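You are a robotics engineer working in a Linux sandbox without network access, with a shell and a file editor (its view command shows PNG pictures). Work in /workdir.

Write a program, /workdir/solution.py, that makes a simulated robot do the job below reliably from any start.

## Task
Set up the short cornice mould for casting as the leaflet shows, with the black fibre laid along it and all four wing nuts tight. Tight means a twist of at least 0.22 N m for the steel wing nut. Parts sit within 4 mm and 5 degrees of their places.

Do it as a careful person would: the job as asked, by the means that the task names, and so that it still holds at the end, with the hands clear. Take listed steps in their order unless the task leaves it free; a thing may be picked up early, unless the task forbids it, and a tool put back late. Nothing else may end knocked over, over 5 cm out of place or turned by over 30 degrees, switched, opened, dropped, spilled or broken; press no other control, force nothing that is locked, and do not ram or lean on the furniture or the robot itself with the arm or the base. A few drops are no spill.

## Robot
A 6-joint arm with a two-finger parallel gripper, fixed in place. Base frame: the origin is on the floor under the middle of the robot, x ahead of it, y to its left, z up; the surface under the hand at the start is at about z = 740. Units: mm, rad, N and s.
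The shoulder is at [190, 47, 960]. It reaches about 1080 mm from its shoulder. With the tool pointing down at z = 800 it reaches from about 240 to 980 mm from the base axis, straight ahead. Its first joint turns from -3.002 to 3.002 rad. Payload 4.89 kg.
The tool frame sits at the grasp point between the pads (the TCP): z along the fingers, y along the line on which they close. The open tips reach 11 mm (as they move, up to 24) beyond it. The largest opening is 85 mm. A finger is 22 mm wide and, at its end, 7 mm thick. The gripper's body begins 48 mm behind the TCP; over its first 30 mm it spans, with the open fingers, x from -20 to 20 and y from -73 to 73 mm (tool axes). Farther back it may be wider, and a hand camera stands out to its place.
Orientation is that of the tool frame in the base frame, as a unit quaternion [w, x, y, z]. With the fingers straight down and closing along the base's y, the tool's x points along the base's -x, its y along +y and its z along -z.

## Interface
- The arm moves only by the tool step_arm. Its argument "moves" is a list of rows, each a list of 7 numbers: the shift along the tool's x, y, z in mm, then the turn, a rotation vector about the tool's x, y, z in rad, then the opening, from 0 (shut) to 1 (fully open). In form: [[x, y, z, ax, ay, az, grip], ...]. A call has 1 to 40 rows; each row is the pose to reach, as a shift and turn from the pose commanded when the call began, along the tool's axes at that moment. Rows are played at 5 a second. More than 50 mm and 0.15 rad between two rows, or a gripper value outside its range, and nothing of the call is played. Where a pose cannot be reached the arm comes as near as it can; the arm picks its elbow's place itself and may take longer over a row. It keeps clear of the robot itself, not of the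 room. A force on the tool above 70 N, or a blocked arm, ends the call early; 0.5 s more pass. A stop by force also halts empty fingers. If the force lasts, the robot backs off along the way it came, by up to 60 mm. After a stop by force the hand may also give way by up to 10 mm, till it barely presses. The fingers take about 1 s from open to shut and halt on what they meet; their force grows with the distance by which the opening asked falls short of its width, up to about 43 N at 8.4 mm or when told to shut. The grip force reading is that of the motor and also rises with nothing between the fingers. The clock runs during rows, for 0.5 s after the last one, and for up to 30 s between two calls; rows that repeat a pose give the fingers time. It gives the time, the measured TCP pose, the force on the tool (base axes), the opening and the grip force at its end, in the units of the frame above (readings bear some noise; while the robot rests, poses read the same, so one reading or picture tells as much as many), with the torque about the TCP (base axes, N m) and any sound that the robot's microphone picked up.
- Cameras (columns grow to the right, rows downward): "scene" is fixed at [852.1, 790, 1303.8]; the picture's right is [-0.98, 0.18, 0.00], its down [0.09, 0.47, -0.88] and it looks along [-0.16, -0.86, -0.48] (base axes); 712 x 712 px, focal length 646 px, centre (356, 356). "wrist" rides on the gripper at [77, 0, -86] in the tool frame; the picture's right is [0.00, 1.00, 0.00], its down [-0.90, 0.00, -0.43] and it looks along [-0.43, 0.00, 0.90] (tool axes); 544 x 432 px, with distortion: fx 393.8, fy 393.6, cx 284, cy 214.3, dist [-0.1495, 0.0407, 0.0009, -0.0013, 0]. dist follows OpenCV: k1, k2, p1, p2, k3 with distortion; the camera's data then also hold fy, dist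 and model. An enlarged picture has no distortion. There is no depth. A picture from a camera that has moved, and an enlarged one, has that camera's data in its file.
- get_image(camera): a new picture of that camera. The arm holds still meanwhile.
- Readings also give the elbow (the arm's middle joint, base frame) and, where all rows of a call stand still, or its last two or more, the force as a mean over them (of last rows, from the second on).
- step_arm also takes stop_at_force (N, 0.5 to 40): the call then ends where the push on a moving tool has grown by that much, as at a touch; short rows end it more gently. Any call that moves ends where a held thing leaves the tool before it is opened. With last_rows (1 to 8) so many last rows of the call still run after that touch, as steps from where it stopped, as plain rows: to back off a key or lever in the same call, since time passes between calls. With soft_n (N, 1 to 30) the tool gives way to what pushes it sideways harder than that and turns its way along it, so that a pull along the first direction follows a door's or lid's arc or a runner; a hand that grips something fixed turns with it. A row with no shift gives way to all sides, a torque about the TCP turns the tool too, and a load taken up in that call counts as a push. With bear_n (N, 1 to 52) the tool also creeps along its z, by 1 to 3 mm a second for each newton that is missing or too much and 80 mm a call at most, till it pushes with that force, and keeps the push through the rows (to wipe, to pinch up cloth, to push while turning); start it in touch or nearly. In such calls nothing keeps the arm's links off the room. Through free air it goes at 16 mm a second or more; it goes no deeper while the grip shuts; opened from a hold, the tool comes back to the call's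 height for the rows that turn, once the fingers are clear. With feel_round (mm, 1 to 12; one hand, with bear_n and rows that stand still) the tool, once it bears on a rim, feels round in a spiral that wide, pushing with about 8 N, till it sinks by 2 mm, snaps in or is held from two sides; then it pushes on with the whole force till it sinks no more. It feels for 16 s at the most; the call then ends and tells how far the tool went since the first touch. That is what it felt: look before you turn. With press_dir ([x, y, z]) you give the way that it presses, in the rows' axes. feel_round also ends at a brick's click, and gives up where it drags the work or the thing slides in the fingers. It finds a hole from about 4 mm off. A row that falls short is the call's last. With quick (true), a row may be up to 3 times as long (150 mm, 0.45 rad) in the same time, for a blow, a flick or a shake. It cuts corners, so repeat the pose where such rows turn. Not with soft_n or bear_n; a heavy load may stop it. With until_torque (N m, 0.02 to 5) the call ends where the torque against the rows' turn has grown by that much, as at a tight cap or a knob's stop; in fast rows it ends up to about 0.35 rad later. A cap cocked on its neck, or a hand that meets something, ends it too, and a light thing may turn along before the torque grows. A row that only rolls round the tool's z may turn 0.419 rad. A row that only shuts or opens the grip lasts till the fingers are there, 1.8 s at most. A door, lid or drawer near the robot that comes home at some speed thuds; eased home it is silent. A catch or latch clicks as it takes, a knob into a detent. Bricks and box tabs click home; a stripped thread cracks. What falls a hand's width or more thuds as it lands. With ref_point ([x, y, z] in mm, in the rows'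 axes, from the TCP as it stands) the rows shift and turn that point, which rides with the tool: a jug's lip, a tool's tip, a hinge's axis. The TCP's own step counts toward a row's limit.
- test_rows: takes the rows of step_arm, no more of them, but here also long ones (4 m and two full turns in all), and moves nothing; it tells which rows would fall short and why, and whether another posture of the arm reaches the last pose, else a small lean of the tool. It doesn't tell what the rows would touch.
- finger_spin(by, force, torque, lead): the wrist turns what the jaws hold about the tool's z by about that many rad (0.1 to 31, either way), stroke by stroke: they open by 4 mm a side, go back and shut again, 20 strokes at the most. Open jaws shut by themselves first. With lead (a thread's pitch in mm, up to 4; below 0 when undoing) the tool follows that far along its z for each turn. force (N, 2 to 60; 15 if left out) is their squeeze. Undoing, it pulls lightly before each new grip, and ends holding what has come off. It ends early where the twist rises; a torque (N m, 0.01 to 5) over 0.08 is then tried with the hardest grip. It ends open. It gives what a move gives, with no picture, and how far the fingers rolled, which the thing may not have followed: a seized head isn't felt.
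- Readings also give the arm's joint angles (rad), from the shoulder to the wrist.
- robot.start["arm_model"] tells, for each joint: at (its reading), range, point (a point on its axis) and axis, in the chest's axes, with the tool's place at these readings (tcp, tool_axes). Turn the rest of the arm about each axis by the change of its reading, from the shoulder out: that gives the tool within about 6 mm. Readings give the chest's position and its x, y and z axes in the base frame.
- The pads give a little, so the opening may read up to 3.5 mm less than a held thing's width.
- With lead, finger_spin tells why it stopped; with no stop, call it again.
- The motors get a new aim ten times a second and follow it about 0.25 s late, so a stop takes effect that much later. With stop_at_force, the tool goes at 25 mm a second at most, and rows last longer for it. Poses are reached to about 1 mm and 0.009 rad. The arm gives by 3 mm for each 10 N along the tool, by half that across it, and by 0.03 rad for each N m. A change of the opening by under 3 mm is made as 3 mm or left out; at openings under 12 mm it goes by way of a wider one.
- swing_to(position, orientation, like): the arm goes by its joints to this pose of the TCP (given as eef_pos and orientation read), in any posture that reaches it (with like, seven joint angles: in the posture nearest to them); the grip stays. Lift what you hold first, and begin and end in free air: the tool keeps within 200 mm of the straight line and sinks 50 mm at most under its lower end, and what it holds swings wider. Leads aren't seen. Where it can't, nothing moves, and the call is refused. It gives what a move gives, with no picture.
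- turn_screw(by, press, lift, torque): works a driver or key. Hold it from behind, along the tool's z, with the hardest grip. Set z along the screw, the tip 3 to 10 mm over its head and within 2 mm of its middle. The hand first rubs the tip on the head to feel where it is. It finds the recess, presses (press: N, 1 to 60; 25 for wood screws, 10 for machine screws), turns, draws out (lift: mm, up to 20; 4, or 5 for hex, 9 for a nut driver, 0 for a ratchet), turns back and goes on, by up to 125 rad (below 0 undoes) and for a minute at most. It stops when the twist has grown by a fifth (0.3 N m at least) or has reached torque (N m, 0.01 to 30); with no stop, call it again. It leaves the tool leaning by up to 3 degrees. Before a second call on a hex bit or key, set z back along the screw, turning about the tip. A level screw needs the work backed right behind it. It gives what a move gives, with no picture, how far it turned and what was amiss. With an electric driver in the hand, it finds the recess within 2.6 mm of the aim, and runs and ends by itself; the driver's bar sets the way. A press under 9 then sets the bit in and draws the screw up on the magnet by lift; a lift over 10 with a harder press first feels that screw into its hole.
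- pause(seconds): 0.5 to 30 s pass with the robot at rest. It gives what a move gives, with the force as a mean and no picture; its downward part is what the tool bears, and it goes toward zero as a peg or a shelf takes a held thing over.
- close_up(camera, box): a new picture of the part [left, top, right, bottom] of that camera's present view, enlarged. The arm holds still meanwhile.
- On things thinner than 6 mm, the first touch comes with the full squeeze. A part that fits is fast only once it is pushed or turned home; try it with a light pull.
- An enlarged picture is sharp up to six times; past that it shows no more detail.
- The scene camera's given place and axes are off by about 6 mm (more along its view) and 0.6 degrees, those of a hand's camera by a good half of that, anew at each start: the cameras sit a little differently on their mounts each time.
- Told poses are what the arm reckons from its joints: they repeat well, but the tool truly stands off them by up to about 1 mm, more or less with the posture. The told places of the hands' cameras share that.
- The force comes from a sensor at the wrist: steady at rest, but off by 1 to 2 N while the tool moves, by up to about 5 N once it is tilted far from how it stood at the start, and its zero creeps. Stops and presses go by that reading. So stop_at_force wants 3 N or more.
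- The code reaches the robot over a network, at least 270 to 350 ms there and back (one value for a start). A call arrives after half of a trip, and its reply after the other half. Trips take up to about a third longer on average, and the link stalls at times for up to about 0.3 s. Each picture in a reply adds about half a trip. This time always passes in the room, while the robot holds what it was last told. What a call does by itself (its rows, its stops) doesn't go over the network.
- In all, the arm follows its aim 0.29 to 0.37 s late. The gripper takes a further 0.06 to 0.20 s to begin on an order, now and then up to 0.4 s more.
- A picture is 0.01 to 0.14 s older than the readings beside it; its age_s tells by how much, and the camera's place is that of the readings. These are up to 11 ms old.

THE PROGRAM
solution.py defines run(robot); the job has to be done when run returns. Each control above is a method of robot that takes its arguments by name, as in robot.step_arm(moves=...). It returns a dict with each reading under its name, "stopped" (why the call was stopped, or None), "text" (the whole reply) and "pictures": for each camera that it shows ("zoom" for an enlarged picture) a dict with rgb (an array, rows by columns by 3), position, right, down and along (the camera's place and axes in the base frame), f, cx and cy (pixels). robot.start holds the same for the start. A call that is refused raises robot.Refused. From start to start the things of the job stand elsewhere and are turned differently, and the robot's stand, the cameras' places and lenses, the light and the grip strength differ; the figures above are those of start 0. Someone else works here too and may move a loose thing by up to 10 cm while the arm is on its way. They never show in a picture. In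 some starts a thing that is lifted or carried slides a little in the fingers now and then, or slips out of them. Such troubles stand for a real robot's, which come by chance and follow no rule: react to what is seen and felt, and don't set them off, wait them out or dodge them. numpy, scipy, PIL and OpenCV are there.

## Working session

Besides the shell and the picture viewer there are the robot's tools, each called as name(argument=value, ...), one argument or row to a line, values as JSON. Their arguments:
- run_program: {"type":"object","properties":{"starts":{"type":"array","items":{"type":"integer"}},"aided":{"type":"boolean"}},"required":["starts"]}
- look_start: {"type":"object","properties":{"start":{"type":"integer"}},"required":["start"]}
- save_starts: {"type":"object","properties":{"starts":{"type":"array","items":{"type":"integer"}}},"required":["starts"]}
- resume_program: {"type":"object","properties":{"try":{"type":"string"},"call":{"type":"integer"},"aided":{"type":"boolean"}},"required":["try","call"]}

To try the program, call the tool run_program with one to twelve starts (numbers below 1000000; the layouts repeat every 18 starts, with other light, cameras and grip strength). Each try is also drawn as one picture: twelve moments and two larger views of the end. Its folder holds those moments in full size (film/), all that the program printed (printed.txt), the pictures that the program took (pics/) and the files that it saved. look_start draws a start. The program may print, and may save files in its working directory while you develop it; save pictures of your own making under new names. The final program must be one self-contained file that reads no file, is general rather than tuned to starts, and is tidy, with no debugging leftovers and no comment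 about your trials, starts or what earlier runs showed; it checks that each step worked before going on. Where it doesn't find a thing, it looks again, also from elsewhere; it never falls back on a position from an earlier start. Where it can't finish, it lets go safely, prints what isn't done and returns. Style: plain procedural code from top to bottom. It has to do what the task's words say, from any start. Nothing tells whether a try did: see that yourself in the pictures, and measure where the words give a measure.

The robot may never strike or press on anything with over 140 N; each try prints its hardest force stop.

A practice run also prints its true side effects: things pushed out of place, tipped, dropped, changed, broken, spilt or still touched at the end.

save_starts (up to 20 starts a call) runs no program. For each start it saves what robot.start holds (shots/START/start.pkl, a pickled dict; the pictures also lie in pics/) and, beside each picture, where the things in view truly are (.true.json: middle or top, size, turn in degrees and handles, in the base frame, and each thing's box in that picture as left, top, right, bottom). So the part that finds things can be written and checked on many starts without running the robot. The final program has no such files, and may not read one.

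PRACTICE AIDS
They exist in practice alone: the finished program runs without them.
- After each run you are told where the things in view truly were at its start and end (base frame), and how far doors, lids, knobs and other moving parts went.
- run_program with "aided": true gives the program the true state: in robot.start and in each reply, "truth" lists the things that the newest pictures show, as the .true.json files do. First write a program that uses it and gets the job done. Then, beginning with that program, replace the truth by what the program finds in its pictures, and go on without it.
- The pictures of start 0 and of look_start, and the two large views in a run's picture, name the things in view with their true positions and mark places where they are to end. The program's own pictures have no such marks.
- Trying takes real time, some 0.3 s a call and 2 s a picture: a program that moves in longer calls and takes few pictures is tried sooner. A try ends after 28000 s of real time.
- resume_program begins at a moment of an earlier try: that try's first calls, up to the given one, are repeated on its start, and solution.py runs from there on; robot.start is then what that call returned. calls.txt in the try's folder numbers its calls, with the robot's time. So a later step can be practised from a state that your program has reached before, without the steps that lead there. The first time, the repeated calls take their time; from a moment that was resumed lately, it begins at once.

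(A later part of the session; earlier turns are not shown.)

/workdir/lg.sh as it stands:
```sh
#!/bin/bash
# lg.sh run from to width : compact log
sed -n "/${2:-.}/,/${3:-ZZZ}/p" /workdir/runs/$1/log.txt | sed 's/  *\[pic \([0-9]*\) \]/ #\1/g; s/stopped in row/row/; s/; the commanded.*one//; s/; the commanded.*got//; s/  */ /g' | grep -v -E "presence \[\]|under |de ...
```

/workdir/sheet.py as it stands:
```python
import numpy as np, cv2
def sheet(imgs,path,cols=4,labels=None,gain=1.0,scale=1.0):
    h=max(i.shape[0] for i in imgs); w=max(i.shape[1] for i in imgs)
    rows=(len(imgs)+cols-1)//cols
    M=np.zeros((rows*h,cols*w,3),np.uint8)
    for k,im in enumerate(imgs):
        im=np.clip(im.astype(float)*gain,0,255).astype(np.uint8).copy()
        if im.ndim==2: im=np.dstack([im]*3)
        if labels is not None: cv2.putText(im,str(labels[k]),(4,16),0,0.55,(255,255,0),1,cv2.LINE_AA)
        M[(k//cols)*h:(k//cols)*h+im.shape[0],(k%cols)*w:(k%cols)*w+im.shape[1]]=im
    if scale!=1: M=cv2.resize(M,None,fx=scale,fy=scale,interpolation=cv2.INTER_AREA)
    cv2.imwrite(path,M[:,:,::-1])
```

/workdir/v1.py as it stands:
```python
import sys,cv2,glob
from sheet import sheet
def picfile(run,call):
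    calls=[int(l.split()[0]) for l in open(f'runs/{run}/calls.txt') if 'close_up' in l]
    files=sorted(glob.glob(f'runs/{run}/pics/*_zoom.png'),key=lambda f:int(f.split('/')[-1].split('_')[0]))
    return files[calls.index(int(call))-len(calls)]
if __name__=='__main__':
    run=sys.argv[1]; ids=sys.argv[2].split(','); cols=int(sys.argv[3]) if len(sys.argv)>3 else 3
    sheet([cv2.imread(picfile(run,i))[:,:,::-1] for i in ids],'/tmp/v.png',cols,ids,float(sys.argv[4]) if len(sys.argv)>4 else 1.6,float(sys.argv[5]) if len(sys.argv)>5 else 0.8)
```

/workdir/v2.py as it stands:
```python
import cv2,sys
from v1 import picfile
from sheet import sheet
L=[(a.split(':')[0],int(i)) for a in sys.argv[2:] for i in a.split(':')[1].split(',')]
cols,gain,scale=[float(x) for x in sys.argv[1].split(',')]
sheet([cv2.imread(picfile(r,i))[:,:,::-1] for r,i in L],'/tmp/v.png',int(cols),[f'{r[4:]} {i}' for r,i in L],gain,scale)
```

run_program(
  starts=[72,73,74,75,76,77,79,81,85,86,87,88],
)

```text
start 72: the program ran to its end; ended at 1514 s after 728 calls; force stops 0; side effects: none; picture: runs/033_start72/film.png
truly, at the start (base frame, mm): green side rule middle [578.0, -10.0, 767.0], turned 46.0 degrees; red end stop middle [740.0, 8.0, 764.0], turned -44.0 degrees; pine lath middle [534.0, -322.0, 750.0], turned -48.0 degrees; blue bridge middle [937.0, -19.0, 755.0], turned -145.0 degrees; green side rule middle [612.0, -62.0, 767.0], turned -136.0 degrees; red end stop middle [773.0, 132.0, 764.0], turned 50.0 degrees; pine lath middle [474.0, -331.0, 750.0], turned -42.0 degrees; blue bridge middle [987.0, 34.0, 755.0], turned -132.0 degrees; fibre wad middle [862.0, 157.0, 749.0], turned 118.0 degrees; fibre wad middle [972.0, 219.0, 749.0], turned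 163.0 degrees; fibre wad middle [1112.0, -5.0, 749.0], turned 122.0 degrees; brass pin middle [549.0, -464.0, 763.0], turned 54.0 degrees; brass pin middle [681.0, -515.0, 763.0], turned -123.0 degrees; brass pin middle [422.0, -153.0, 763.0], turned -71.0 degrees; brass pin middle [746.0, -354.0, 763.0], turned 59.0 degrees; steel wing nut middle [359.0, -333.0, 748.0], turned 60.0 degrees
truly, at the end (base frame, mm): green side rule middle [788.0, -222.0, 785.0], turned -135.0 degrees; red end stop middle [625.0, -281.0, 782.0], turned 45.0 degrees; pine lath middle [534.0, -322.0, 750.0], turned -48.0 degrees; blue bridge middle [937.0, -19.0, 755.0], turned -145.0 degrees; green side rule middle [683.0, -118.0, 785.0], turned 45.0 degrees; red end stop middle [847.0, -59.0, 782.0], turned 45.0 degrees; pine lath middle [474.0, -331.0, 750.0], turned -42.0 degrees; blue bridge middle [987.0, 34.0, 755.0], turned -132.0 degrees; fibre wad middle [806.0, -97.0, 799.0], turned -134.0 degrees; fibre wad middle [736.0, -169.0, 799.0], turned -134.0 degrees; fibre wad middle [1136.0, -8.0, 749.0], turned 173.0 degrees; brass pin middle [549.0, -464.0, 763.0], turned 54.0 degrees; brass pin middle [681.0, -515.0, 763.0], turned -123.0 degrees; brass pin middle [422.0, -153.0, 763.0], turned -71.0 degrees; brass pin middle [746.0, -354.0, 763.0], turned 59.0 degrees; steel wing nut middle [864.0, -146.0, 809.0], turned 161.0 degrees
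FAILED right fibre wad
Not done: right fibre wad, far lath, near lath, left bridge, right bridge, far left pin, near left pin, far right pin, n

start 73: the program ran to its end; ended at 2238 s after 1158 calls; force stops 0; side effects: none; picture: runs/033_start73/film.png
truly, at the start (base frame, mm): green side rule middle [284.0, 514.0, 767.0], turned 131.0 degrees; red end stop middle [142.0, 709.0, 764.0], turned -40.0 degrees; pine lath middle [654.0, 405.0, 750.0], turned 35.0 degrees; blue bridge middle [360.0, 863.0, 755.0], turned -45.0 degrees; green side rule middle [329.0, 598.0, 767.0], turned -44.0 degrees; red end stop middle [465.0, 822.0, 764.0], turned -120.0 degrees; pine lath middle [629.0, 466.0, 750.0], turned -134.0 degrees; blue bridge middle [308.0, 859.0, 755.0], turned -44.0 degrees; fibre wad middle [79.0, 896.0, 749.0], turned 43.0 degrees; fibre wad middle [276.0, 926.0, 749.0], turned 153.0 degrees; fibre wad middle [168.0, 842.0, 749.0], turned 163.0 degrees; brass pin middle [909.0, 589.0, 763.0], turned -111.0 degrees; brass pin middle [689.0, 167.0, 763.0], turned 45.0 degrees; brass pin middle [662.0, 214.0, 763.0], turned 64.0 degrees; brass pin middle [750.0, 408.0, 763.0], turned 172.0 degrees; steel wing nut middle [674.0, 297.0, 748.0], turned -134.0 degrees
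truly, at the end (base frame, mm): green side rule middle [541.0, 682.0, 785.0], turned -45.0 degrees; red end stop middle [376.0, 741.0, 782.0], turned -45.0 degrees; pine lath middle [517.0, 658.0, 804.0], turned -45.0 degrees; blue bridge middle [522.0, 594.0, 815.0], turned -45.0 degrees; green side rule middle [434.0, 577.0, 785.0], turned 135.0 degrees; red end stop middle [598.0, 519.0, 782.0], turned -45.0 degrees; pine lath middle [458.0, 600.0, 804.0], turned -45.0 degrees; blue bridge middle [452.0, 665.0, 815.0], turned -45.0 degrees; fibre wad middle [558.0, 559.0, 799.0], turned -46.0 degrees; fibre wad middle [417.0, 700.0, 799.0], turned -44.0 degrees; fibre wad middle [487.0, 630.0, 799.0], turned -46.0 degrees; brass pin middle [507.0, 580.0, 820.0], turned -165.0 degrees; brass pin middle [466.0, 679.0, 820.0], turned 92.0 degrees; brass pin middle [438.0, 651.0, 820.0], turned -161.0 degrees; brass pin middle [536.0, 608.0, 820.0], turned -78.0 degrees; steel wing nut middle [617.0, 606.0, 809.0], turned -145.0 degrees
LOST nut 0.0 [ 568.5 -216.7   75.8]
LOST nut 0.0 [ 376.7 -102.9   72.9]
LOST lath 0.0 [275.3 -42.8  67. ]
The mould is set up.

start 74: the program ran to its end; ended at 1634 s after 869 calls; force stops 0; side effects: none; picture: runs/033_start74/film.png
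truly, at the start (base frame, mm): green side rule middle [570.0, -85.0, 767.0], turned 49.0 degrees; red end stop middle [854.0, 186.0, 764.0], turned -44.0 degrees; pine lath middle [522.0, -382.0, 750.0], turned -42.0 degrees; blue bridge middle [925.0, -245.0, 755.0], turned 149.0 degrees; green side rule middle [632.0, -138.0, 767.0], turned -133.0 degrees; red end stop middle [814.0, 35.0, 764.0], turned 6.0 degrees; pine lath middle [479.0, -414.0, 750.0], turned -48.0 degrees; blue bridge middle [1079.0, -60.0, 755.0], turned 120.0 degrees; fibre wad middle [890.0, 125.0, 749.0], turned 18.0 degrees; fibre wad middle [1025.0, 91.0, 749.0], turned -157.0 degrees; fibre wad middle [973.0, 4.0, 749.0], turned -8.0 degrees; brass pin middle [299.0, -340.0, 763.0], turned -143.0 degrees; brass pin middle [696.0, -574.0, 763.0], turned 178.0 degrees; brass pin middle [455.0, -447.0, 763.0], turned 19.0 degrees; brass pin middle [474.0, -612.0, 763.0], turned -85.0 degrees; steel wing nut middle [396.0, -428.0, 748.0], turned 169.0 degrees
truly, at the end (base frame, mm): green side rule middle [789.0, -293.0, 785.0], turned -135.0 degrees; red end stop middle [626.0, -351.0, 782.0], turned 45.0 degrees; pine lath middle [765.0, -269.0, 804.0], turned 45.0 degrees; blue bridge middle [702.0, -275.0, 815.0], turned 45.0 degrees; green side rule middle [683.0, -187.0, 785.0], turned 45.0 degrees; red end stop middle [847.0, -128.0, 782.0], turned 45.0 degrees; pine lath middle [708.0, -210.0, 804.0], turned -135.0 degrees; blue bridge middle [770.0, -206.0, 815.0], turned 45.0 degrees; fibre wad middle [736.0, -241.0, 799.0], turned -136.0 degrees; fibre wad middle [666.0, -311.0, 799.0], turned -134.0 degrees; fibre wad middle [808.0, -170.0, 799.0], turned -135.0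 degrees; brass pin middle [784.0, -220.0, 820.0], turned 6.0 degrees; brass pin middle [756.0, -191.0, 820.0], turned -91.0 degrees; brass pin middle [688.0, -260.0, 820.0], turned 98.0 degrees; brass pin middle [715.0, -289.0, 820.0], turned -40.0 degrees; steel wing nut middle [606.0, -264.0, 809.0], turned 138.0 degrees

The mould is set up.

start 75: the program ran to its end; ended at 1947 s after 1033 calls; force stops 0; side effects: none; picture: runs/033_start75/film.png
truly, at the start (base frame, mm): green side rule middle [511.0, 241.0, 767.0], turned 90.0 degrees; red end stop middle [574.0, 463.0, 764.0], turned -101.0 degrees; pine lath middle [685.0, -45.0, 750.0], turned 0.0 degrees; blue bridge middle [824.0, 455.0, 755.0], turned -81.0 degrees; green side rule middle [569.0, 213.0, 767.0], turned -90.0 degrees; red end stop middle [562.0, 536.0, 764.0], turned 73.0 degrees; pine lath middle [779.0, -98.0, 750.0], turned 5.0 degrees; blue bridge middle [763.0, 502.0, 755.0], turned -90.0 degrees; fibre wad middle [605.0, 685.0, 749.0], turned -141.0 degrees; fibre wad middle [811.0, 606.0, 749.0], turned 53.0 degrees; fibre wad middle [712.0, 617.0, 749.0], turned 62.0 degrees; brass pin middle [556.0, -128.0, 763.0], turned 0.0 degrees; brass pin middle [708.0, -235.0, 763.0], turned 179.0 degrees; brass pin middle [900.0, 185.0, 763.0], turned 81.0 degrees; brass pin middle [668.0, -314.0, 763.0], turned -130.0 degrees; steel wing nut middle [619.0, -201.0, 748.0], turned -121.0 degrees
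truly, at the end (base frame, mm): green side rule middle [665.0, 199.0, 785.0], turned 90.0 degrees; red end stop middle [739.0, 357.0, 782.0], turned 90.0 degrees; pine lath middle [698.0, 199.0, 804.0], turned -90.0 degrees; blue bridge middle [741.0, 149.0, 815.0], turned 89.0 degrees; green side rule middle [815.0, 199.0, 785.0], turned -90.0 degrees; red end stop middle [740.0, 42.0, 782.0], turned -90.0 degrees; pine lath middle [780.0, 198.0, 804.0], turned -90.0 degrees; blue bridge middle [739.0, 250.0, 815.0], turned 90.0 degrees; fibre wad middle [740.0, 300.0, 799.0], turned -91.0 degrees; fibre wad middle [740.0, 100.0, 799.0], turned -91.0 degrees; fibre wad middle [740.0, 199.0, 799.0], turned -91.0 degrees; brass pin middle [761.0, 150.0, 820.0], turned -100.0 degrees; brass pin middle [719.0, 251.0, 820.0], turned 81.0 degrees; brass pin middle [759.0, 250.0, 820.0], turned 111.0 degrees; brass pin middle [721.0, 150.0, 820.0], turned 63.0 degrees; steel wing nut middle [666.0, 308.0, 809.0], turned -76.0 degrees
LOST nut 14.0 [-107.3  -74.1   53.8]
LOST pin 0.0 [ 327.9 -183.6   66.8]
LOST pin 0.0 [514.1 -71.   67.1]
The mould is set up.

start 76: the program ran to its end; ended at 1554 s after 844 calls; force stops 0; side effects: none; picture: runs/033_start76/film.png
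truly, at the start (base frame, mm): green side rule middle [531.0, -63.0, 767.0], turned 46.0 degrees; red end stop middle [768.0, 52.0, 764.0], turned -179.0 degrees; pine lath middle [453.0, -375.0, 750.0], turned -45.0 degrees; blue bridge middle [868.0, -75.0, 755.0], turned -131.0 degrees; green side rule middle [552.0, -167.0, 767.0], turned -135.0 degrees; red end stop middle [825.0, -97.0, 764.0], turned -141.0 degrees; pine lath middle [396.0, -397.0, 750.0], turned -45.0 degrees; blue bridge middle [919.0, -29.0, 755.0], turned -136.0 degrees; fibre wad middle [934.0, 97.0, 749.0], turned -78.0 degrees; fibre wad middle [733.0, 161.0, 749.0], turned 74.0 degrees; fibre wad middle [1068.0, -38.0, 749.0], turned 91.0 degrees; brass pin middle [414.0, -475.0, 763.0], turned -154.0 degrees; brass pin middle [615.0, -624.0, 763.0], turned 73.0 degrees; brass pin middle [562.0, -669.0, 763.0], turned -156.0 degrees; brass pin middle [256.0, -453.0, 763.0], turned -9.0 degrees; steel wing nut middle [683.0, -483.0, 748.0], turned 73.0 degrees
truly, at the end (base frame, mm): green side rule middle [718.0, -294.0, 785.0], turned -135.0 degrees; red end stop middle [775.0, -130.0, 782.0], turned 45.0 degrees; pine lath middle [635.0, -212.0, 804.0], turned -135.0 degrees; blue bridge middle [628.0, -276.0, 815.0], turned -135.0 degrees; green side rule middle [611.0, -188.0, 785.0], turned 45.0 degrees; red end stop middle [553.0, -351.0, 782.0], turned 45.0 degrees; pine lath middle [693.0, -269.0, 804.0], turned -135.0 degrees; blue bridge middle [699.0, -206.0, 815.0], turned -135.0 degrees; fibre wad middle [664.0, -241.0, 799.0], turned -136.0 degrees; fibre wad middle [594.0, -311.0, 799.0], turned -134.0 degrees; fibre wad middle [735.0, -170.0, 799.0], turned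 -136.0 degrees; brass pin middle [615.0, -261.0, 820.0], turned -46.0 degrees; brass pin middle [642.0, -290.0, 820.0], turned 150.0 degrees; brass pin middle [685.0, -192.0, 820.0], turned -115.0 degrees; brass pin middle [713.0, -220.0, 820.0], turned 43.0 degrees; steel wing nut middle [536.0, -264.0, 809.0], turned 133.0 degrees

The mould is set up.

start 77: the program ran to its end; ended at 1564 s after 798 calls; force stops 0; side effects: none; picture: runs/033_start77/film.png
truly, at the start (base frame, mm): green side rule middle [400.0, 480.0, 767.0], turned 136.0 degrees; red end stop middle [536.0, 867.0, 764.0], turned -120.0 degrees; pine lath middle [699.0, 418.0, 750.0], turned 49.0 degrees; blue bridge middle [398.0, 823.0, 755.0], turned -45.0 degrees; green side rule middle [471.0, 492.0, 767.0], turned -48.0 degrees; red end stop middle [293.0, 716.0, 764.0], turned -173.0 degrees; pine lath middle [728.0, 382.0, 750.0], turned 45.0 degrees; blue bridge middle [398.0, 903.0, 755.0], turned -42.0 degrees; fibre wad middle [177.0, 780.0, 749.0], turned -2.0 degrees; fibre wad middle [105.0, 892.0, 749.0], turned -118.0 degrees; fibre wad middle [288.0, 922.0, 749.0], turned 2.0 degrees; brass pin middle [544.0, 333.0, 763.0], turned -38.0 degrees; brass pin middle [755.0, 298.0, 763.0], turned 170.0 degrees; brass pin middle [787.0, 259.0, 763.0], turned 35.0 degrees; brass pin middle [720.0, 625.0, 763.0], turned -171.0 degrees; steel wing nut middle [755.0, 243.0, 748.0], turned -42.0 degrees
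truly, at the end (base frame, mm): green side rule middle [611.0, 683.0, 785.0], turned -45.0 degrees; red end stop middle [670.0, 518.0, 782.0], turned -45.0 degrees; pine lath middle [699.0, 418.0, 750.0], turned 49.0 degrees; green side rule middle [506.0, 576.0, 785.0], turned 135.0 degrees; red end stop middle [448.0, 742.0, 782.0], turned 135.0 degrees; pine lath middle [728.0, 382.0, 750.0], turned 45.0 degrees; blue bridge middle [398.0, 903.0, 755.0], turned -42.0 degrees; fibre wad middle [177.0, 780.0, 749.0], turned -2.0 degrees; fibre wad middle [105.0, 892.0, 749.0], turned -118.0 degrees; fibre wad middle [722.0, 169.0, 749.0], turned 149.0 degrees; brass pin middle [544.0, 333.0, 763.0], turned -38.0 degrees; brass pin middle [755.0, 298.0, 763.0], turned 170.0 degrees; brass pin middle [787.0, 259.0, 763.0], turned 35.0 degrees; steel wing nut middle [582.0, 501.0, 809.0], turned 29.0 degrees; steel wing nut middle [687.0, 606.0, 809.0], turned 32.0 degrees; steel wing nut middle [535.0, 759.0, 809.0], turned 59.0 degrees
FAILED left fibre wad
Not done: left fibre wad, middle fibre wad, right fibre wad, far lath, near lath, left bridge, right bridge, far left pi

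start 79: the program ran to its end; ended at 2366 s after 1186 calls; force stops 0; side effects: cast pin0 on the floor; picture: runs/033_start79/film.png
truly, at the start (base frame, mm): green side rule middle [589.0, -93.0, 767.0], turned 44.0 degrees; red end stop middle [799.0, 14.0, 764.0], turned -132.0 degrees; pine lath middle [505.0, -367.0, 750.0], turned -49.0 degrees; blue bridge middle [998.0, -154.0, 755.0], turned -139.0 degrees; green side rule middle [621.0, -147.0, 767.0], turned -135.0 degrees; red end stop middle [863.0, 98.0, 764.0], turned 117.0 degrees; pine lath middle [488.0, -410.0, 750.0], turned -45.0 degrees; blue bridge middle [1089.0, -86.0, 755.0], turned 15.0 degrees; fibre wad middle [829.0, 192.0, 749.0], turned 145.0 degrees; fibre wad middle [1030.0, 136.0, 749.0], turned -12.0 degrees; fibre wad middle [983.0, -17.0, 749.0], turned -131.0 degrees; brass pin middle [300.0, -467.0, 763.0], turned 66.0 degrees; brass pin middle [706.0, -549.0, 763.0], turned -176.0 degrees; brass pin middle [575.0, -598.0, 763.0], turned 4.0 degrees; brass pin middle [407.0, -434.0, 763.0], turned 51.0 degrees; steel wing nut middle [318.0, -412.0, 748.0], turned -45.0 degrees
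truly, at the end (base frame, mm): green side rule middle [789.0, -293.0, 785.0], turned -135.0 degrees; red end stop middle [847.0, -129.0, 782.0], turned -135.0 degrees; pine lath middle [708.0, -211.0, 804.0], turned -135.0 degrees; blue bridge middle [770.0, -205.0, 815.0], turned -135.0 degrees; green side rule middle [683.0, -187.0, 785.0], turned 45.0 degrees; red end stop middle [626.0, -352.0, 782.0], turned -135.0 degrees; pine lath middle [766.0, -269.0, 804.0], turned -134.0 degrees; blue bridge middle [701.0, -274.0, 815.0], turned -135.0 degrees; fibre wad middle [807.0, -170.0, 799.0], turned -136.0 degrees; fibre wad middle [665.0, -312.0, 799.0], turned -136.0 degrees; fibre wad middle [736.0, -240.0, 799.0], turned -135.0 degrees; brass pin middle [715.0, -287.0, 820.0], turned 111.0 degrees; brass pin middle [757.0, -190.0, 820.0], turned 85.0 degrees; brass pin middle [784.0, -219.0, 820.0], turned 52.0 degrees; steel wing nut middle [712.0, -369.0, 809.0], turned -122.0 degrees; steel wing nut middle [864.0, -217.0, 809.0], turned 164.0 degrees
LOST pin 0.0 [358.8 -48.8  83.6]
LOST pin 0.0 [245.5 -17.2  84.8]
LOST pin 0.0 [366.4 139.9  67.4]
FAILED near right pin
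Not done: near right pin

start 81: the program ran to its end; ended at 3565 s after 1747 calls; force stops 1, the hardest at 80 N; side effects: none; picture: runs/033_start81/film.png
truly, at the start (base frame, mm): green side rule middle [287.0, 458.0, 767.0], turned 137.0 degrees; red end stop middle [303.0, 863.0, 764.0], turned -33.0 degrees; pine lath middle [586.0, 369.0, 750.0], turned 46.0 degrees; blue bridge middle [292.0, 787.0, 755.0], turned -45.0 degrees; green side rule middle [327.0, 520.0, 767.0], turned -45.0 degrees; red end stop middle [128.0, 683.0, 764.0], turned 11.0 degrees; pine lath middle [629.0, 328.0, 750.0], turned 43.0 degrees; blue bridge middle [291.0, 739.0, 755.0], turned -46.0 degrees; fibre wad middle [-1.0, 789.0, 749.0], turned 27.0 degrees; fibre wad middle [149.0, 910.0, 749.0], turned -61.0 degrees; fibre wad middle [279.0, 985.0, 749.0], turned -106.0 degrees; brass pin middle [733.0, 374.0, 770.0], turned -127.0 degrees; brass pin middle [842.0, 526.0, 763.0], turned -80.0 degrees; brass pin middle [754.0, 605.0, 763.0], turned -175.0 degrees; brass pin middle [864.0, 477.0, 763.0], turned 80.0 degrees; steel wing nut middle [772.0, 234.0, 748.0], turned -32.0 degrees
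truly, at the end (base frame, mm): green side rule middle [505.0, 648.0, 785.0], turned -45.0 degrees; red end stop middle [563.0, 484.0, 782.0], turned -45.0 degrees; pine lath middle [480.0, 624.0, 804.0], turned -45.0 degrees; blue bridge middle [23.0, 785.0, 827.0], turned -180.0 degrees; green side rule middle [399.0, 541.0, 785.0], turned 135.0 degrees; red end stop middle [341.0, 706.0, 782.0], turned -45.0 degrees; pine lath middle [422.0, 567.0, 804.0], turned -45.0 degrees; blue bridge middle [418.0, 630.0, 815.0], turned -45.0 degrees; fibre wad middle [381.0, 666.0, 799.0], turned -46.0 degrees; fibre wad middle [452.0, 594.0, 799.0], turned -44.0 degrees; fibre wad middle [524.0, 525.0, 799.0], turned -45.0 degrees; brass pin middle [503.0, 249.0, 763.0], turned 23.0 degrees; brass pin middle [107.0, 648.0, 763.0], turned 75.0 degrees; brass pin middle [190.0, 786.0, 763.0], turned -67.0 degrees; brass pin middle [154.0, 767.0, 746.0], turned -90.0 degrees; steel wing nut middle [429.0, 723.0, 809.0], turned 59.0 degrees
ut 0.0 [454.8  -1.9 152.1]
LOST wad 27.2 [-359.4  -89.1   67. ]
LOST bridge 0.0 [ 480.3 -129.9   16.6]
LOST bridge 0.0 [-441.4 -170.5   67.8]
LOST bridge 0.0 [-429.9 -179.5  154.5]
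FAILED right bridge
Not done: right bridge, far left pin, near left pin, far right pin, near right pin

start 85: the program ran to its end; ended at 1780 s after 921 calls; force stops 0; side effects: none; picture: runs/033_start85/film.png
truly, at the start (base frame, mm): green side rule middle [319.0, 481.0, 767.0], turned 131.0 degrees; red end stop middle [68.0, 793.0, 764.0], turned 6.0 degrees; pine lath middle [629.0, 424.0, 750.0], turned 45.0 degrees; blue bridge middle [397.0, 808.0, 757.0], turned -64.0 degrees; green side rule middle [389.0, 529.0, 767.0], turned -43.0 degrees; red end stop middle [241.0, 719.0, 764.0], turned 122.0 degrees; pine lath middle [653.0, 400.0, 750.0], turned 45.0 degrees; blue bridge middle [320.0, 915.0, 755.0], turned 77.0 degrees; fibre wad middle [162.0, 729.0, 749.0], turned -127.0 degrees; fibre wad middle [232.0, 841.0, 749.0], turned -130.0 degrees; fibre wad middle [135.0, 879.0, 749.0], turned 140.0 degrees; brass pin middle [653.0, 618.0, 763.0], turned 142.0 degrees; brass pin middle [712.0, 263.0, 763.0], turned 4.0 degrees; brass pin middle [879.0, 540.0, 763.0], turned 35.0 degrees; brass pin middle [763.0, 270.0, 763.0], turned -160.0 degrees; steel wing nut middle [605.0, 217.0, 748.0], turned -9.0 degrees
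truly, at the end (base frame, mm): green side rule middle [541.0, 683.0, 785.0], turned -45.0 degrees; red end stop middle [599.0, 519.0, 782.0], turned -45.0 degrees; pine lath middle [458.0, 601.0, 804.0], turned -45.0 degrees; blue bridge middle [452.0, 664.0, 815.0], turned -45.0 degrees; green side rule middle [435.0, 577.0, 785.0], turned 135.0 degrees; red end stop middle [376.0, 741.0, 782.0], turned -45.0 degrees; pine lath middle [517.0, 658.0, 804.0], turned -45.0 degrees; blue bridge middle [523.0, 595.0, 815.0], turned 135.0 degrees; fibre wad middle [417.0, 701.0, 799.0], turned -46.0 degrees; fibre wad middle [559.0, 559.0, 799.0], turned -46.0 degrees; fibre wad middle [488.0, 629.0, 799.0], turned -45.0 degrees; brass pin middle [509.0, 580.0, 820.0], turned 165.0 degrees; brass pin middle [466.0, 678.0, 820.0], turned 28.0 degrees; brass pin middle [537.0, 608.0, 820.0], turned 108.0 degrees; brass pin middle [437.0, 650.0, 820.0], turned -27.0 degrees; steel wing nut middle [359.0, 653.0, 809.0], turned 60.0 degrees
LOST rule 0.0 [   1.3 -140.5   67.5]
The mould is set up.

start 86: the program ran to its end; ended at 2002 s after 1033 calls; force stops 0; side effects: none; picture: runs/033_start86/film.png
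truly, at the start (base frame, mm): green side rule middle [456.0, -130.0, 767.0], turned 44.0 degrees; red end stop middle [638.0, -22.0, 764.0], turned -137.0 degrees; pine lath middle [365.0, -445.0, 750.0], turned -47.0 degrees; blue bridge middle [800.0, -188.0, 755.0], turned 42.0 degrees; green side rule middle [467.0, -242.0, 767.0], turned -137.0 degrees; red end stop middle [699.0, 41.0, 764.0], turned 88.0 degrees; pine lath middle [305.0, -462.0, 750.0], turned -44.0 degrees; blue bridge middle [815.0, -102.0, 755.0], turned -149.0 degrees; fibre wad middle [877.0, -15.0, 749.0], turned -166.0 degrees; fibre wad middle [1012.0, -202.0, 749.0], turned -21.0 degrees; fibre wad middle [909.0, 87.0, 749.0], turned -20.0 degrees; brass pin middle [649.0, -452.0, 763.0], turned 27.0 degrees; brass pin middle [565.0, -711.0, 763.0], turned -112.0 degrees; brass pin middle [440.0, -464.0, 763.0], turned 35.0 degrees; brass pin middle [278.0, -612.0, 763.0], turned -180.0 degrees; steel wing nut middle [210.0, -566.0, 748.0], turned 33.0 degrees
truly, at the end (base frame, mm): green side rule middle [646.0, -364.0, 785.0], turned -135.0 degrees; red end stop middle [705.0, -201.0, 782.0], turned 45.0 degrees; pine lath middle [566.0, -283.0, 804.0], turned -135.0 degrees; blue bridge middle [557.0, -346.0, 815.0], turned 45.0 degrees; green side rule middle [541.0, -258.0, 785.0], turned 45.0 degrees; red end stop middle [483.0, -422.0, 782.0], turned 45.0 degrees; pine lath middle [622.0, -341.0, 804.0], turned 45.0 degrees; blue bridge middle [628.0, -276.0, 815.0], turned 45.0 degrees; fibre wad middle [665.0, -241.0, 799.0], turned -136.0 degrees; fibre wad middle [524.0, -381.0, 799.0], turned -135.0 degrees; fibre wad middle [594.0, -311.0, 799.0], turned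 -136.0 degrees; brass pin middle [643.0, -289.0, 820.0], turned 71.0 degrees; brass pin middle [615.0, -261.0, 820.0], turned -90.0 degrees; brass pin middle [543.0, -332.0, 820.0], turned 112.0 degrees; brass pin middle [571.0, -359.0, 820.0], turned -78.0 degrees; steel wing nut middle [465.0, -335.0, 809.0], turned -56.0 degrees
LOST nut 0.0 [522.9 -91.8 137. ]
LOST wad 27.6 [100.1   2.   91.1]
The mould is set up.

start 87: the program ran to its end; ended at 1609 s after 858 calls; force stops 0; side effects: none; picture: runs/033_start87/film.png
truly, at the start (base frame, mm): green side rule middle [304.0, 428.0, 767.0], turned 134.0 degrees; red end stop middle [178.0, 648.0, 764.0], turned 165.0 degrees; pine lath middle [597.0, 381.0, 750.0], turned 45.0 degrees; blue bridge middle [322.0, 794.0, 755.0], turned -56.0 degrees; green side rule middle [367.0, 480.0, 767.0], turned -46.0 degrees; red end stop middle [117.0, 868.0, 764.0], turned -128.0 degrees; pine lath middle [626.0, 349.0, 750.0], turned 45.0 degrees; blue bridge middle [281.0, 891.0, 755.0], turned -44.0 degrees; fibre wad middle [229.0, 969.0, 749.0], turned 67.0 degrees; fibre wad middle [99.0, 763.0, 749.0], turned 5.0 degrees; fibre wad middle [9.0, 820.0, 749.0], turned -149.0 degrees; brass pin middle [700.0, 616.0, 763.0], turned -112.0 degrees; brass pin middle [817.0, 460.0, 763.0], turned -165.0 degrees; brass pin middle [744.0, 180.0, 763.0], turned 109.0 degrees; brass pin middle [748.0, 413.0, 763.0], turned 88.0 degrees; steel wing nut middle [547.0, 191.0, 748.0], turned -18.0 degrees
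truly, at the end (base frame, mm): green side rule middle [505.0, 647.0, 785.0], turned -45.0 degrees; red end stop middle [342.0, 706.0, 782.0], turned -45.0 degrees; pine lath middle [425.0, 566.0, 804.0], turned 135.0 degrees; blue bridge middle [487.0, 559.0, 815.0], turned -45.0 degrees; green side rule middle [399.0, 541.0, 785.0], turned 135.0 degrees; red end stop middle [564.0, 484.0, 782.0], turned 135.0 degrees; pine lath middle [482.0, 624.0, 804.0], turned 135.0 degrees; blue bridge middle [418.0, 629.0, 815.0], turned -45.0 degrees; fibre wad middle [523.0, 524.0, 799.0], turned -44.0 degrees; fibre wad middle [453.0, 595.0, 799.0], turned -46.0 degrees; fibre wad middle [383.0, 665.0, 799.0], turned -46.0 degrees; brass pin middle [404.0, 614.0, 820.0], turned -122.0 degrees; brass pin middle [431.0, 643.0, 820.0], turned -119.0 degrees; brass pin middle [500.0, 573.0, 820.0], turned 124.0 degrees; brass pin middle [473.0, 545.0, 820.0], turned -168.0 degrees; steel wing nut middle [323.0, 618.0, 809.0], turned 55.0 degrees

The mould is set up.

start 88: the program ran to its end; ended at 1676 s after 911 calls; force stops 0; side effects: none; picture: runs/033_start88/film.png
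truly, at the start (base frame, mm): green side rule middle [476.0, 110.0, 767.0], turned 90.0 degrees; red end stop middle [466.0, 476.0, 764.0], turned 162.0 degrees; pine lath middle [635.0, -95.0, 750.0], turned 0.0 degrees; blue bridge middle [736.0, 417.0, 755.0], turned 77.0 degrees; green side rule middle [541.0, 149.0, 767.0], turned -87.0 degrees; red end stop middle [767.0, 637.0, 764.0], turned -74.0 degrees; pine lath middle [835.0, -112.0, 750.0], turned -89.0 degrees; blue bridge middle [539.0, 368.0, 755.0], turned 93.0 degrees; fibre wad middle [556.0, 674.0, 749.0], turned -30.0 degrees; fibre wad middle [780.0, 548.0, 749.0], turned 139.0 degrees; fibre wad middle [669.0, 522.0, 749.0], turned -172.0 degrees; brass pin middle [567.0, -205.0, 763.0], turned 38.0 degrees; brass pin middle [475.0, -311.0, 763.0], turned 168.0 degrees; brass pin middle [702.0, -136.0, 763.0], turned -149.0 degrees; brass pin middle [539.0, -154.0, 763.0], turned -67.0 degrees; steel wing nut middle [651.0, -165.0, 748.0], turned -77.0 degrees
truly, at the end (base frame, mm): green side rule middle [616.0, 151.0, 785.0], turned 90.0 degrees; red end stop middle [690.0, 307.0, 782.0], turned -90.0 degrees; pine lath middle [649.0, 148.0, 804.0], turned -90.0 degrees; blue bridge middle [690.0, 100.0, 815.0], turned 89.0 degrees; green side rule middle [765.0, 150.0, 785.0], turned -90.0 degrees; red end stop middle [690.0, -7.0, 782.0], turned 90.0 degrees; pine lath middle [731.0, 148.0, 804.0], turned -90.0 degrees; blue bridge middle [690.0, 200.0, 815.0], turned 90.0 degrees; fibre wad middle [690.0, 150.0, 799.0], turned -91.0 degrees; fibre wad middle [690.0, 48.0, 799.0], turned -90.0 degrees; fibre wad middle [691.0, 251.0, 799.0], turned -91.0 degrees; brass pin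 middle [670.0, 101.0, 820.0], turned 41.0 degrees; brass pin middle [670.0, 200.0, 820.0], turned 166.0 degrees; brass pin middle [709.0, 199.0, 820.0], turned -139.0 degrees; brass pin middle [710.0, 100.0, 820.0], turned 19.0 degrees; steel wing nut middle [615.0, 42.0, 809.0], turned -15.0 degrees

The mould is set up.
```

```bash
cd /workdir; ./lg.sh 033_start72 "== far_side" "== near_side" 170 | head -5;  sed -n '1,/== far_side/p' runs/033_start72/log.txt | sed 's/  *\[pic \([0-9]*\) \]/ #\1/g' | grep -v found | cut -c1-200 | head -30; ./lg.sh 033_start72 "== right_fibre" "ZZZ" 170 | head -40
```

```text
== far_side_rule call 130 t=280 cpu=28
 pick rule cost 1.8 at [ -2.3 -223.9 -18. ] open 46 lean 0.0 G [ 0. 0. 42.7] [ 0. 0. -1.]
 grooves [0.0, 0.0]
 refit rule 0.91 [ 0.1 -0. 0.1] [-0.1 -1. 0.9]
 down True [-0.2 0.4 -0.1] [-0.6 -0.2 0.5]
 #2 #4 #5 #7 #8 #10 #11 #13 #14 #16 #17 #19 #20 #22 #23 #25 #26bed [ 735.4 -170.4  757.7] -134.99579788104768 0.8901209677419355 [ 0.6  2.4 -2.9]
 #28 #30 #32 #34 #36 #38 #40 #42 #44 #46leaflet [ 15.2 197.8 -18. ] 1.0
    grooves [1.0, 0.31]
    grooves [0.38, 0.32]
    grooves [0.69, 0.44]
    grooves [0.38, 1.0]
    grooves [0.44, 0.31]
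    grooves [0.44, 0.62]
  fetch wad True
  pick wad cost 17.4 at [-382.9  149.9  -18.1] open 84.45364372534938 lean 0.0 G [ 3.9  9.7 22.9] [-0.3 -0.6 -0.8]
 #48    presence []
 #49    refit wad 0.81 [-0.3  0.2  0.3] [-0.   0.3 -6.7]
    down True [-0.5 -0.8  0. ] [ 0.6 -3.   0.9]
    STOPPED 52 stopped in row 1: the held thing left the tool; the commanded pose is now the measured one
    shut 23.9 38.2 [-0.1 -2.9  2.9]
 #53    in hand wad 0.72 [-2.7 -0.9  4.7] [-272.1  105.    38.3] w 23.9
    SLID wad 53 0.72 [ 2.2 -1.9  4.7] [-272.1  105.    38.3]
    in hand wad 0.69 [-2.6 -0.4  4.7] [-264.9  122.1   48.8] w 23.9
    SLID wad 53 0.69 [ 1.7 -2.   4.7] [-264.9  122.1   48.8]
    depth error 0.5572071701811865
 #56    in hand wad 0.77 [-0.4 -0.3  3.9] [-115.4  -56.3   80.9] w 23.2
    SLID wad 56 0.77 [ 0.5 -0.2  3.9] [-115.4  -56.3   80.9]
  look again wad
 #62 #64 #66    suspect [-404.1  164.9   -7.7] 0.75
 #68 #70 #72    recognise wad [(0.84, 0.55), (0.54, 0.34), (0.62, 0.4), (0.96, 0.61), (0.64, 0.42), (0.46, 0.33)]
    seen 0.61 [-396.1  168.2  -11.9] up [0.13, 0.39, 0.91] yaw -55
 #74 #76 #78 #80 #82 #84 #86 #88 #90 #92    suspect [-404.6  168.6    4.9] 0.83
 #94 #96 #98    recognise wad [(0.64, 0.4), (0.33, 0.34), (0.46, 0.34), (0.87, 0.52), (0.39, 0.35), (0.57, 0.32)]
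    seen 0.52 [-395.3  166.3  -10. ] up [0.02, -0.35, 0.94] yaw -41
    suspect [ 483.3 -282.2   17.2] 0.67
== right_fibre_wad call 727 t=1510 cpu=40
 fetch wad False
 fetch wad False
FAILED right fibre wad
Not done: right fibre wad, far lath, near lath, left bridge, right bridge, far left pin, near left pin, far right pin, near right pin
```

```bash
cd /workdir && ./lg.sh 033_start77 "== left_fibre" "ZZZ" 170 | head -40;  sed -n '1,/== far_side/p' runs/033_start77/log.txt | sed 's/  *\[pic \([0-9]*\) \]/ #\1/g' | grep -E "wad|fetch" | cut -c1-200 | head -30
```

```text
== left_fibre_wad call 660 t=1332 cpu=37
 pick wad cost 1.0 at [-279.9 -209.4 -18. ] open 60 lean 0.0 G [-9. 0. 25.1] [ 0. 0. -1.]
 #663 refit wad 0.85 [-0.2 -1.2 0.2] [ -0.3 0.2 181.7]
 down True [-0.1 -0.5 0.2] [-0.7 0.1 0.2]
 shut 31.9 16.0 [-0.7 0.1 0.6]
 #667 in hand wad 0.92 [ 0.5 -0.3 0.7] [ 0.7 53.3 0.3] w 31.9
 SLID wad 667 0.92 [ 0.1 -0.6 0.7] [ 0.7 53.3 0.3]
 in hand wad 0.95 [ 0.4 -0.3 0.7] [ 0.9 45.4 1.1] w 31.9
 #670 in hand wad 0.97 [ 0.8 -0.7 2.3] [ 2.6 -37.7 6.2] w 31.9
 #672 in hand wad 0.97 [ 0.1 -0.1 -0. ] [ 0.5 -8. 5.2] w 31.9
 #674 in hand wad 0.95 [ 0.1 -0. -0.2] [ 0.1 33.5 0. ] w 31.9
 lower 0.3 [ 0.5 -0.3 3.6] [-0.8 0.3 0.5] [-0. -0.1 0. ] True
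 pick wad cost 1.0 at [-240. -210.3 -18. ] open 60 lean 0.0 G [-9. 0. 25.1] [ 0. 0. -1.]
 #679 presence [('bridge', 0.22)]
 look again bridge
 #682 #684 #686 suspect [-255.5 23.7 -14.5] 0.72
 #688 #690 #692 recognise bridge [(1.32, 0.96), (1.05, 0.7), (1.2, 0.84), (0.84, 0.52)]
 seen 0.96 [-250.1 22.6 -17.6] up [0.0, -0.0, 1.0] yaw -90
 pick wad cost 1.0 at [-240. -210.3 -18. ] open 60 lean 0.0 G [-9. 0. 25.1] [ 0. 0. -1.]
 #695 refit wad 0.9 [-1.8 0.1 0.3] [0. 0.2 9.8]
 down True [-0.6 0.4 -0.4] [-0.7 0.1 0.3]
 shut 31.6 16.3 [-0.8 -0.1 2. ]
 #700 in hand wad 0.94 [ 1.4 -0.3 0.5] [ 0.4 52.5 -0.1] w 31.6
 SLID wad 700 0.94 [ 0.5 -1.4 0.5] [ 0.4 52.5 -0.1]
 in hand wad 0.98 [ 1.2 -0.3 0.3] [ 0.7 40. 0.3] w 31.6
 #703 in hand wad 0.95 [ 1.8 -0.8 2.2] [ 1.4 -50.7 10.5] w 31.6
 SLID wad 703 0.95 [ 0.3 -1.9 2.2] [ 1.4 -50.7 10.5]
 #705 in hand wad 0.94 [ 0.1 -0. 0.3] [ 0.2 -8.4 -1.8] w 31.6
 #707 in hand wad 0.95 [ 0. -0.1 0. ] [0.3 8.1 6.6] w 31.6
 aligned [-0.4 0.1 7. ] [-6.5 -1. 1.8]
 #713 in hand wad 0.97 [-0. -0. 0.1] [ 0.1 -7.2 -2.4] w 31.6
 #715 in hand wad 0.97 [ 0.1 -0. 0. ] [0.3 0.7 0.3] w 31.6
 lower 0.3 [ 0.1 -0.7 4.8] [-0.4 -0.3 0.4] [ 0.1 -0.1 0. ] True
 pick wad cost 1.0 at [ 440.2 -209.2 -18. ] open 60 lean 0.0 G [-9. 0. 25.1] [ 0. 0. -1.]
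 #721 refit wad 0.9 [-1.4 0.6 0.3] [0. 0.2 7.5]
 down True [0. 0.5 0.4] [-0.7 0.1 0.3]
 shut 31.6 16.2 [-0.8 0.2 0.6]
 #725 in hand wad 0.9 [ 1.1 -0.3 0.4] [ 0.7 53.5 -3.2] w 31.6
 SLID wad 725 0.9 [-0.8 0.8 0.4] [ 0.7 53.5 -3.2]
 in hand wad 0.93 [ 0.9 -0.3 0.3] [ 1.1 47.1 -0.2] w 31.6
  found wad 0.82 0.9 [-506.9 -136.   -17.9] up [-0. -0.  1.]
  found wad 0.82 0.94 [-397.8   16.   -17.7] up [-0. -0.  1.]
  found wad 0.82 0.98 [-376.3 -164.1  -17.8] up [-0.  0.  1.]
  fetch nut True
  fetch nut True
  fetch wad True
  pick wad cost 12.9 at [-397.8   16.   -17.7] open 85.0 lean 0.0 G [-0.5 -2.3 19.9] [ 0.   0.2 -1. ]
 #110    refit wad 0.86 [-0.6 -0.6  0.2] [ -0.1  -0.  -22.2]
 #115    in hand wad 0.84 [ 0.7  9.  -5.4] [295.4   0.9 -17.6] w 60.0
    SLID wad 115 0.84 [ 0.7  9.  -5.4] [295.4   0.9 -17.6]
    in hand wad 0.9 [0.7 3.  0.7] [306.4   1.9  -1.9] w 60.0
    SLID wad 115 0.9 [0.7 3.  0.7] [306.4   1.9  -1.9]
 #118    in hand wad 0.9 [0.6 3.5 0.9] [369.9  -5.7  -1.4] w 59.5
    SLID wad 118 0.9 [0.6 3.5 0.9] [369.9  -5.7  -1.4]
 #120    in hand wad 0.9 [ 0.1 -0.2  0.2] [-5.5 -0.1 -3.6] w 59.5
 #122    in hand wad 0.88 [ 0.  -0.1 -0. ] [-2.4 -0.1 -4. ] w 59.5
```

```bash
cd /workdir && python3 v2.py 4,1.3,0.6 033_start72:48,49,53,56; ./lg.sh 033_start79 "== near_right_pin" "ZZZ" 150 | head -40
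```

```text
== near_right_pin call 1139 t=2274 cpu=83
 look again pin
 #1141 #1143 #1145 suspect [172.2 -72.6 10. ] 0.06
 #1147 #1149 #1151 #1153 #1155 #1157 #1159 #1161 #1163 #1165 suspect [372.3 -11.4 -12. ] 0.1
 #1167 #1169 #1171 #1173 #1175 #1177 #1179 #1181 #1183 #1185 suspect [-41.9 -21. 100.7] 0.2
FAILED near right pin
Not done: near right pin
```

View /tmp/v.png

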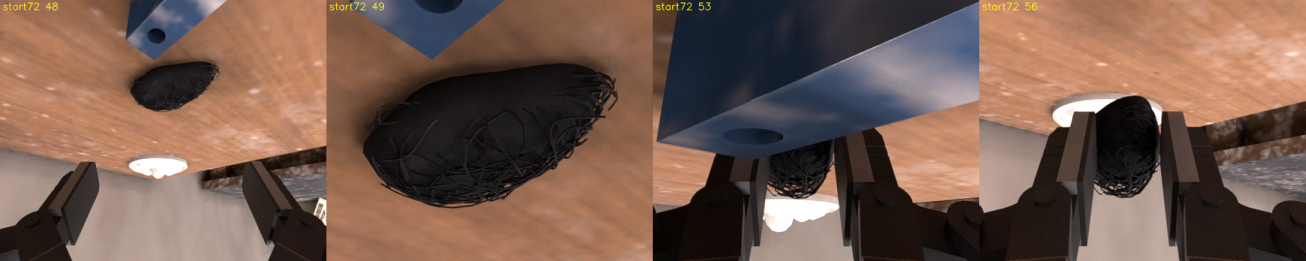

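```bash
cd /workdir && ./lg.sh 033_start79 "== far_left_pin" "== near_right_pin" 150 | grep -v -E "recognise|SLID" | head -90
```

```text
== far_left_pin call 851 t=1728 cpu=42
 pick pin cost 1.3 at [ 468.6 -149.1 -18. ] open 34 lean 0.0 G [ 0. 0. 58.5] [ 0. 0. -1.]
 #856 refit pin 0.96 [ 1.3 -0.3 -0.1] [ 1.7 0.3 -44.4]
 down True [-0.2 0.1 0. ] [0.2 0.3 0.1]
 shut 13.9 34.0 [0.3 0.2 0.1]
 #860 in hand pin 0.98 [-0.4 -1.3 -0.1] [-9.6 -1.8 -0. ] w 13.9
 in hand pin 0.98 [-0.4 -1.2 -0.1] [-5.3 -1.6 -0. ] w 13.9
 #863 in hand pin 1.0 [-0.4 -1.3 0.1] [-6. -2. -0.] w 13.9
 STOPPED 864 row 5: the held thing left the tool
 SOUND 864 heard: thud
 SOUND 865 heard: thud, thud, thud
 LOST pin 0.0 [358.8 -48.8 83.6]
 look again pin
 #867 #869 #871 suspect [164.6 -60.5 27.8] 0.07
 #873 #875 #877 #879 #881 #883 #885 #887 #889 #891 suspect [377.9 43.8 19.9] 0.18
 #893 #895 #897 #899 #901 #903 #905 #907 #909 #911 suspect [-68.6 -58.4 41.8] 0.17
 pick pin cost 1.4 at [370.5 -95.3 -17.7] open 34 lean 0.0 G [ 0. 0. 58.5] [ 0. 0. -1.]
 #916 refit pin 0.97 [ 0.5 0.7 -0.4] [ 2.3 -3. 3.3]
 down True [-0.4 -0.4 -0.2] [ 0.2 0.1 -0.1]
 shut 13.6 33.8 [0.4 0.1 0. ]
 #921 in hand pin 0.91 [-0.2 1.4 0. ] [ 8.9 -1.3 0. ] w 13.6
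 in hand pin 0.91 [-0.2 1.3 0.1] [ 5.8 -1.2 0. ] w 13.6
 #924 in hand pin 0.95 [-0.2 1.2 0.3] [1. 0.8 0. ] w 13.6
 STOPPED 925 row 7: the held thing left the tool
 SOUND 925 heard: thud
 LOST pin 0.0 [245.5 -17.2 84.8]
 look again pin
 #928 #930 #932 suspect [284. -33.3 -10.2] 0.75
 seen 0.89 [284.7 -34.3 -12.7] up [-0.88, -0.48, 0.01] yaw 58
 fetch pin True
 pick pin cost 12.0 at [284.7 -34.3 -12.7] open 64.03039256945007 lean 0.0 G [-14.7 -8.1 24. ] [ 0.9 0.5 -0. ]
 #943 refit pin 0.89 [-2.3 -3.1 0.2] [ -41.4 20.3 -121.2]
 down True [-0.1 -0.2 -0.2] [ 0.4 0.8 -0.3]
 shut 47.3 33.7 [0.7 0.7 0. ]
 #947 in hand pin 0.93 [-0.6 0.1 0. ] [-1.8 -4.2 1.3] w 47.3
 in hand pin 0.93 [-0.6 0.1 0. ] [-1.8 -4.1 1.2] w 47.3
 #950 in hand pin 0.93 [-0.4 0.5 0. ] [-2.1 -4.5 1.8] w 47.3
 #952 in hand pin 0.9 [0.1 0.1 0. ] [-0.9 -1.8 0.6] w 47.3
 #954 in hand pin 0.9 [0.2 0.3 0. ] [-0.5 -0.7 0.1] w 47.3
 lower 0.3 [-0.9 -0.5 0.2] [ 0.7 0.5 -0.3] [-0.1 0.1 -0. ] False
 look again pin
 #960 #962 #964 suspect [ 380.8 -181.9 -13.8] 0.75
 seen 0.91 [ 382.3 -182. -15.9] up [-0.06, 0.99, 0.14] yaw -122
 pick pin cost 4.2 at [ 382.3 -182. -15.9] open 34 lean 0.0 G [-0.6 8.7 60.7] [ 0. -0.5 -0.9]
 #975 refit pin 0.88 [ 0.3 -0.8 0.2] [ 0.6 -2. -0.3]
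 down True [ 0.3 0.1 -0.9] [-2.6 1.1 0.5]
 shut 13.9 34.0 [-2.4 0.9 0.6]
 #982 in hand pin 0.94 [-0.4 -1.1 -1.2] [18.5 -4.5 -0.1] w 13.9
 in hand pin 0.96 [-0.4 -0.6 -0.7] [26.9 -3.5 -0.1] w 13.9
 #985 in hand pin 0.99 [-0.5 -0.5 -0.4] [23.4 -1.7 -0.1] w 13.9
 #987 in hand pin 1.0 [-0. 0.1 -0.2] [ 4. -13.5 -0. ] w 13.9
 #989 in hand pin 0.98 [ 0. -0. -0.1] [ 3.5 -5.9 -0. ] w 13.9
 aligned [-0.5 0.1 38.9] [ 0.8 -2.1 3.3]
 lower -1.5 [-1. -0.2 -0.8] [0.3 0.3 4.2] [-0. 0.1 0. ] False
 #996 #998 raised 0.85 0.93 [-0.9 -0.6 -1.5]
 inspect far left pin 0.93 [-0.9 -0.6 -1.5] [-0.1 1.8 0. ]
 #999 #1001 inspect left fibre wad 0.99 [0.2 0.7 2.3] [-0.7 1. -0.3]
 #1002 #1004 inspect middle fibre wad 0.96 [-0.5 0.6 2.1] [-0.5 1.8 0.5]
 #1005 #1007 inspect right fibre wad 0.94 [0.5 0.5 1.9] [-1.5 0.4 -0.2]
 #1008 #1010 inspect far lath 0.97 [-1.7 1. -0.3] [0.2 0. 0.6]
 #1011 #1013 inspect near lath 0.97 [-2. 0.6 -0.2] [-0. 0. 0.3]
== near_left_pin call 1013 t=2031 cpu=63
 pick pin cost 1.4 at [366.7 140.5 -18. ] open 34 lean 0.0 G [ 0. 0. 58.5] [ 0. 0. -1.]
 #1018 refit pin 0.97 [-0.5 0.4 0. ] [ 0.4 -2.6 -78.1]
 down True [-0.3 0.3 -0. ] [0.4 0.2 0.2]
 shut 13.6 34.0 [0.5 0.4 0.5]
 #1022 in hand pin 0.93 [ 0.3 -0.4 1.5] [ 5.6 -10.5 -0. ] w 13.6
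 in hand pin 0.89 [ 0.2 -0.4 1.6] [ 6.2 -15.1 -0. ] w 13.6
 STOPPED 1024 row 4: the held thing left the tool
 LOST pin 0.0 [366.4 139.9 67.4]
 look again pin
 #1027 #1029 #1031 suspect [402.6 163.7 -20.5] 0.6
 seen 0.96 [403.1 163.6 27.4] up [-0.0, -0.0, -1.0] yaw 92
 fetch pin True
 pick pin cost 12.3 at [403.1 163.6 27.4] open 33.56349993459191 lean 0.0 G [-0. -0. 16.8] [0. 0. 1.]
 #1042 refit pin 0.95 [-0.2 0.1 -0.4] [ -3. 1.1 -497.3]
 fetch pin True
 pick pin cost 12.1 at [403.1 163.4 27.7] open 33.96949595423812 lean 0.0 G [ 0. 0.1 16.8] [-0. -0. 1.]
 #1047 refit pin 0.95 [0.2 0.3 0.3] [ 2. -0.7 -161.4]
 down True [ 0. 0.2 -0.1] [0.4 0.3 0.6]
 shut 13.9 33.7 [0.7 0.1 0.8]
 #1051 in hand pin 0.97 [0.2 0.2 0.6] [ -3.7 -65.8 0.3] w 13.9
 in hand pin 0.99 [0.2 0.2 0.5] [ -3.6 -64.1 0.3] w 13.9
 #1054 in hand pin 0.95 [-0.1 0.2 -1.8] [-0.7 -5.4 0.2] w 13.9
 #1056 in hand pin 0.94 [ 0.3 0. -0.4] [ 1.3 -1.4 0. ] w 13.9
 #1058 in hand pin 0.99 [ 0.2 0. -0.3] [ 0.3 -0.1 -0. ] w 13.9
 lower 0.3 [ 0.3 -0.1 -0.7] [1.6 0.2 2.6] [-0.1 0.3 0.1] False
 look again pin
 #1064 #1066 #1068 suspect [552.3 100.9 -15.8] 0.76
 seen 0.86 [553.9 100.4 -16.1] up [0.8, -0.58, 0.14] yaw 69
```

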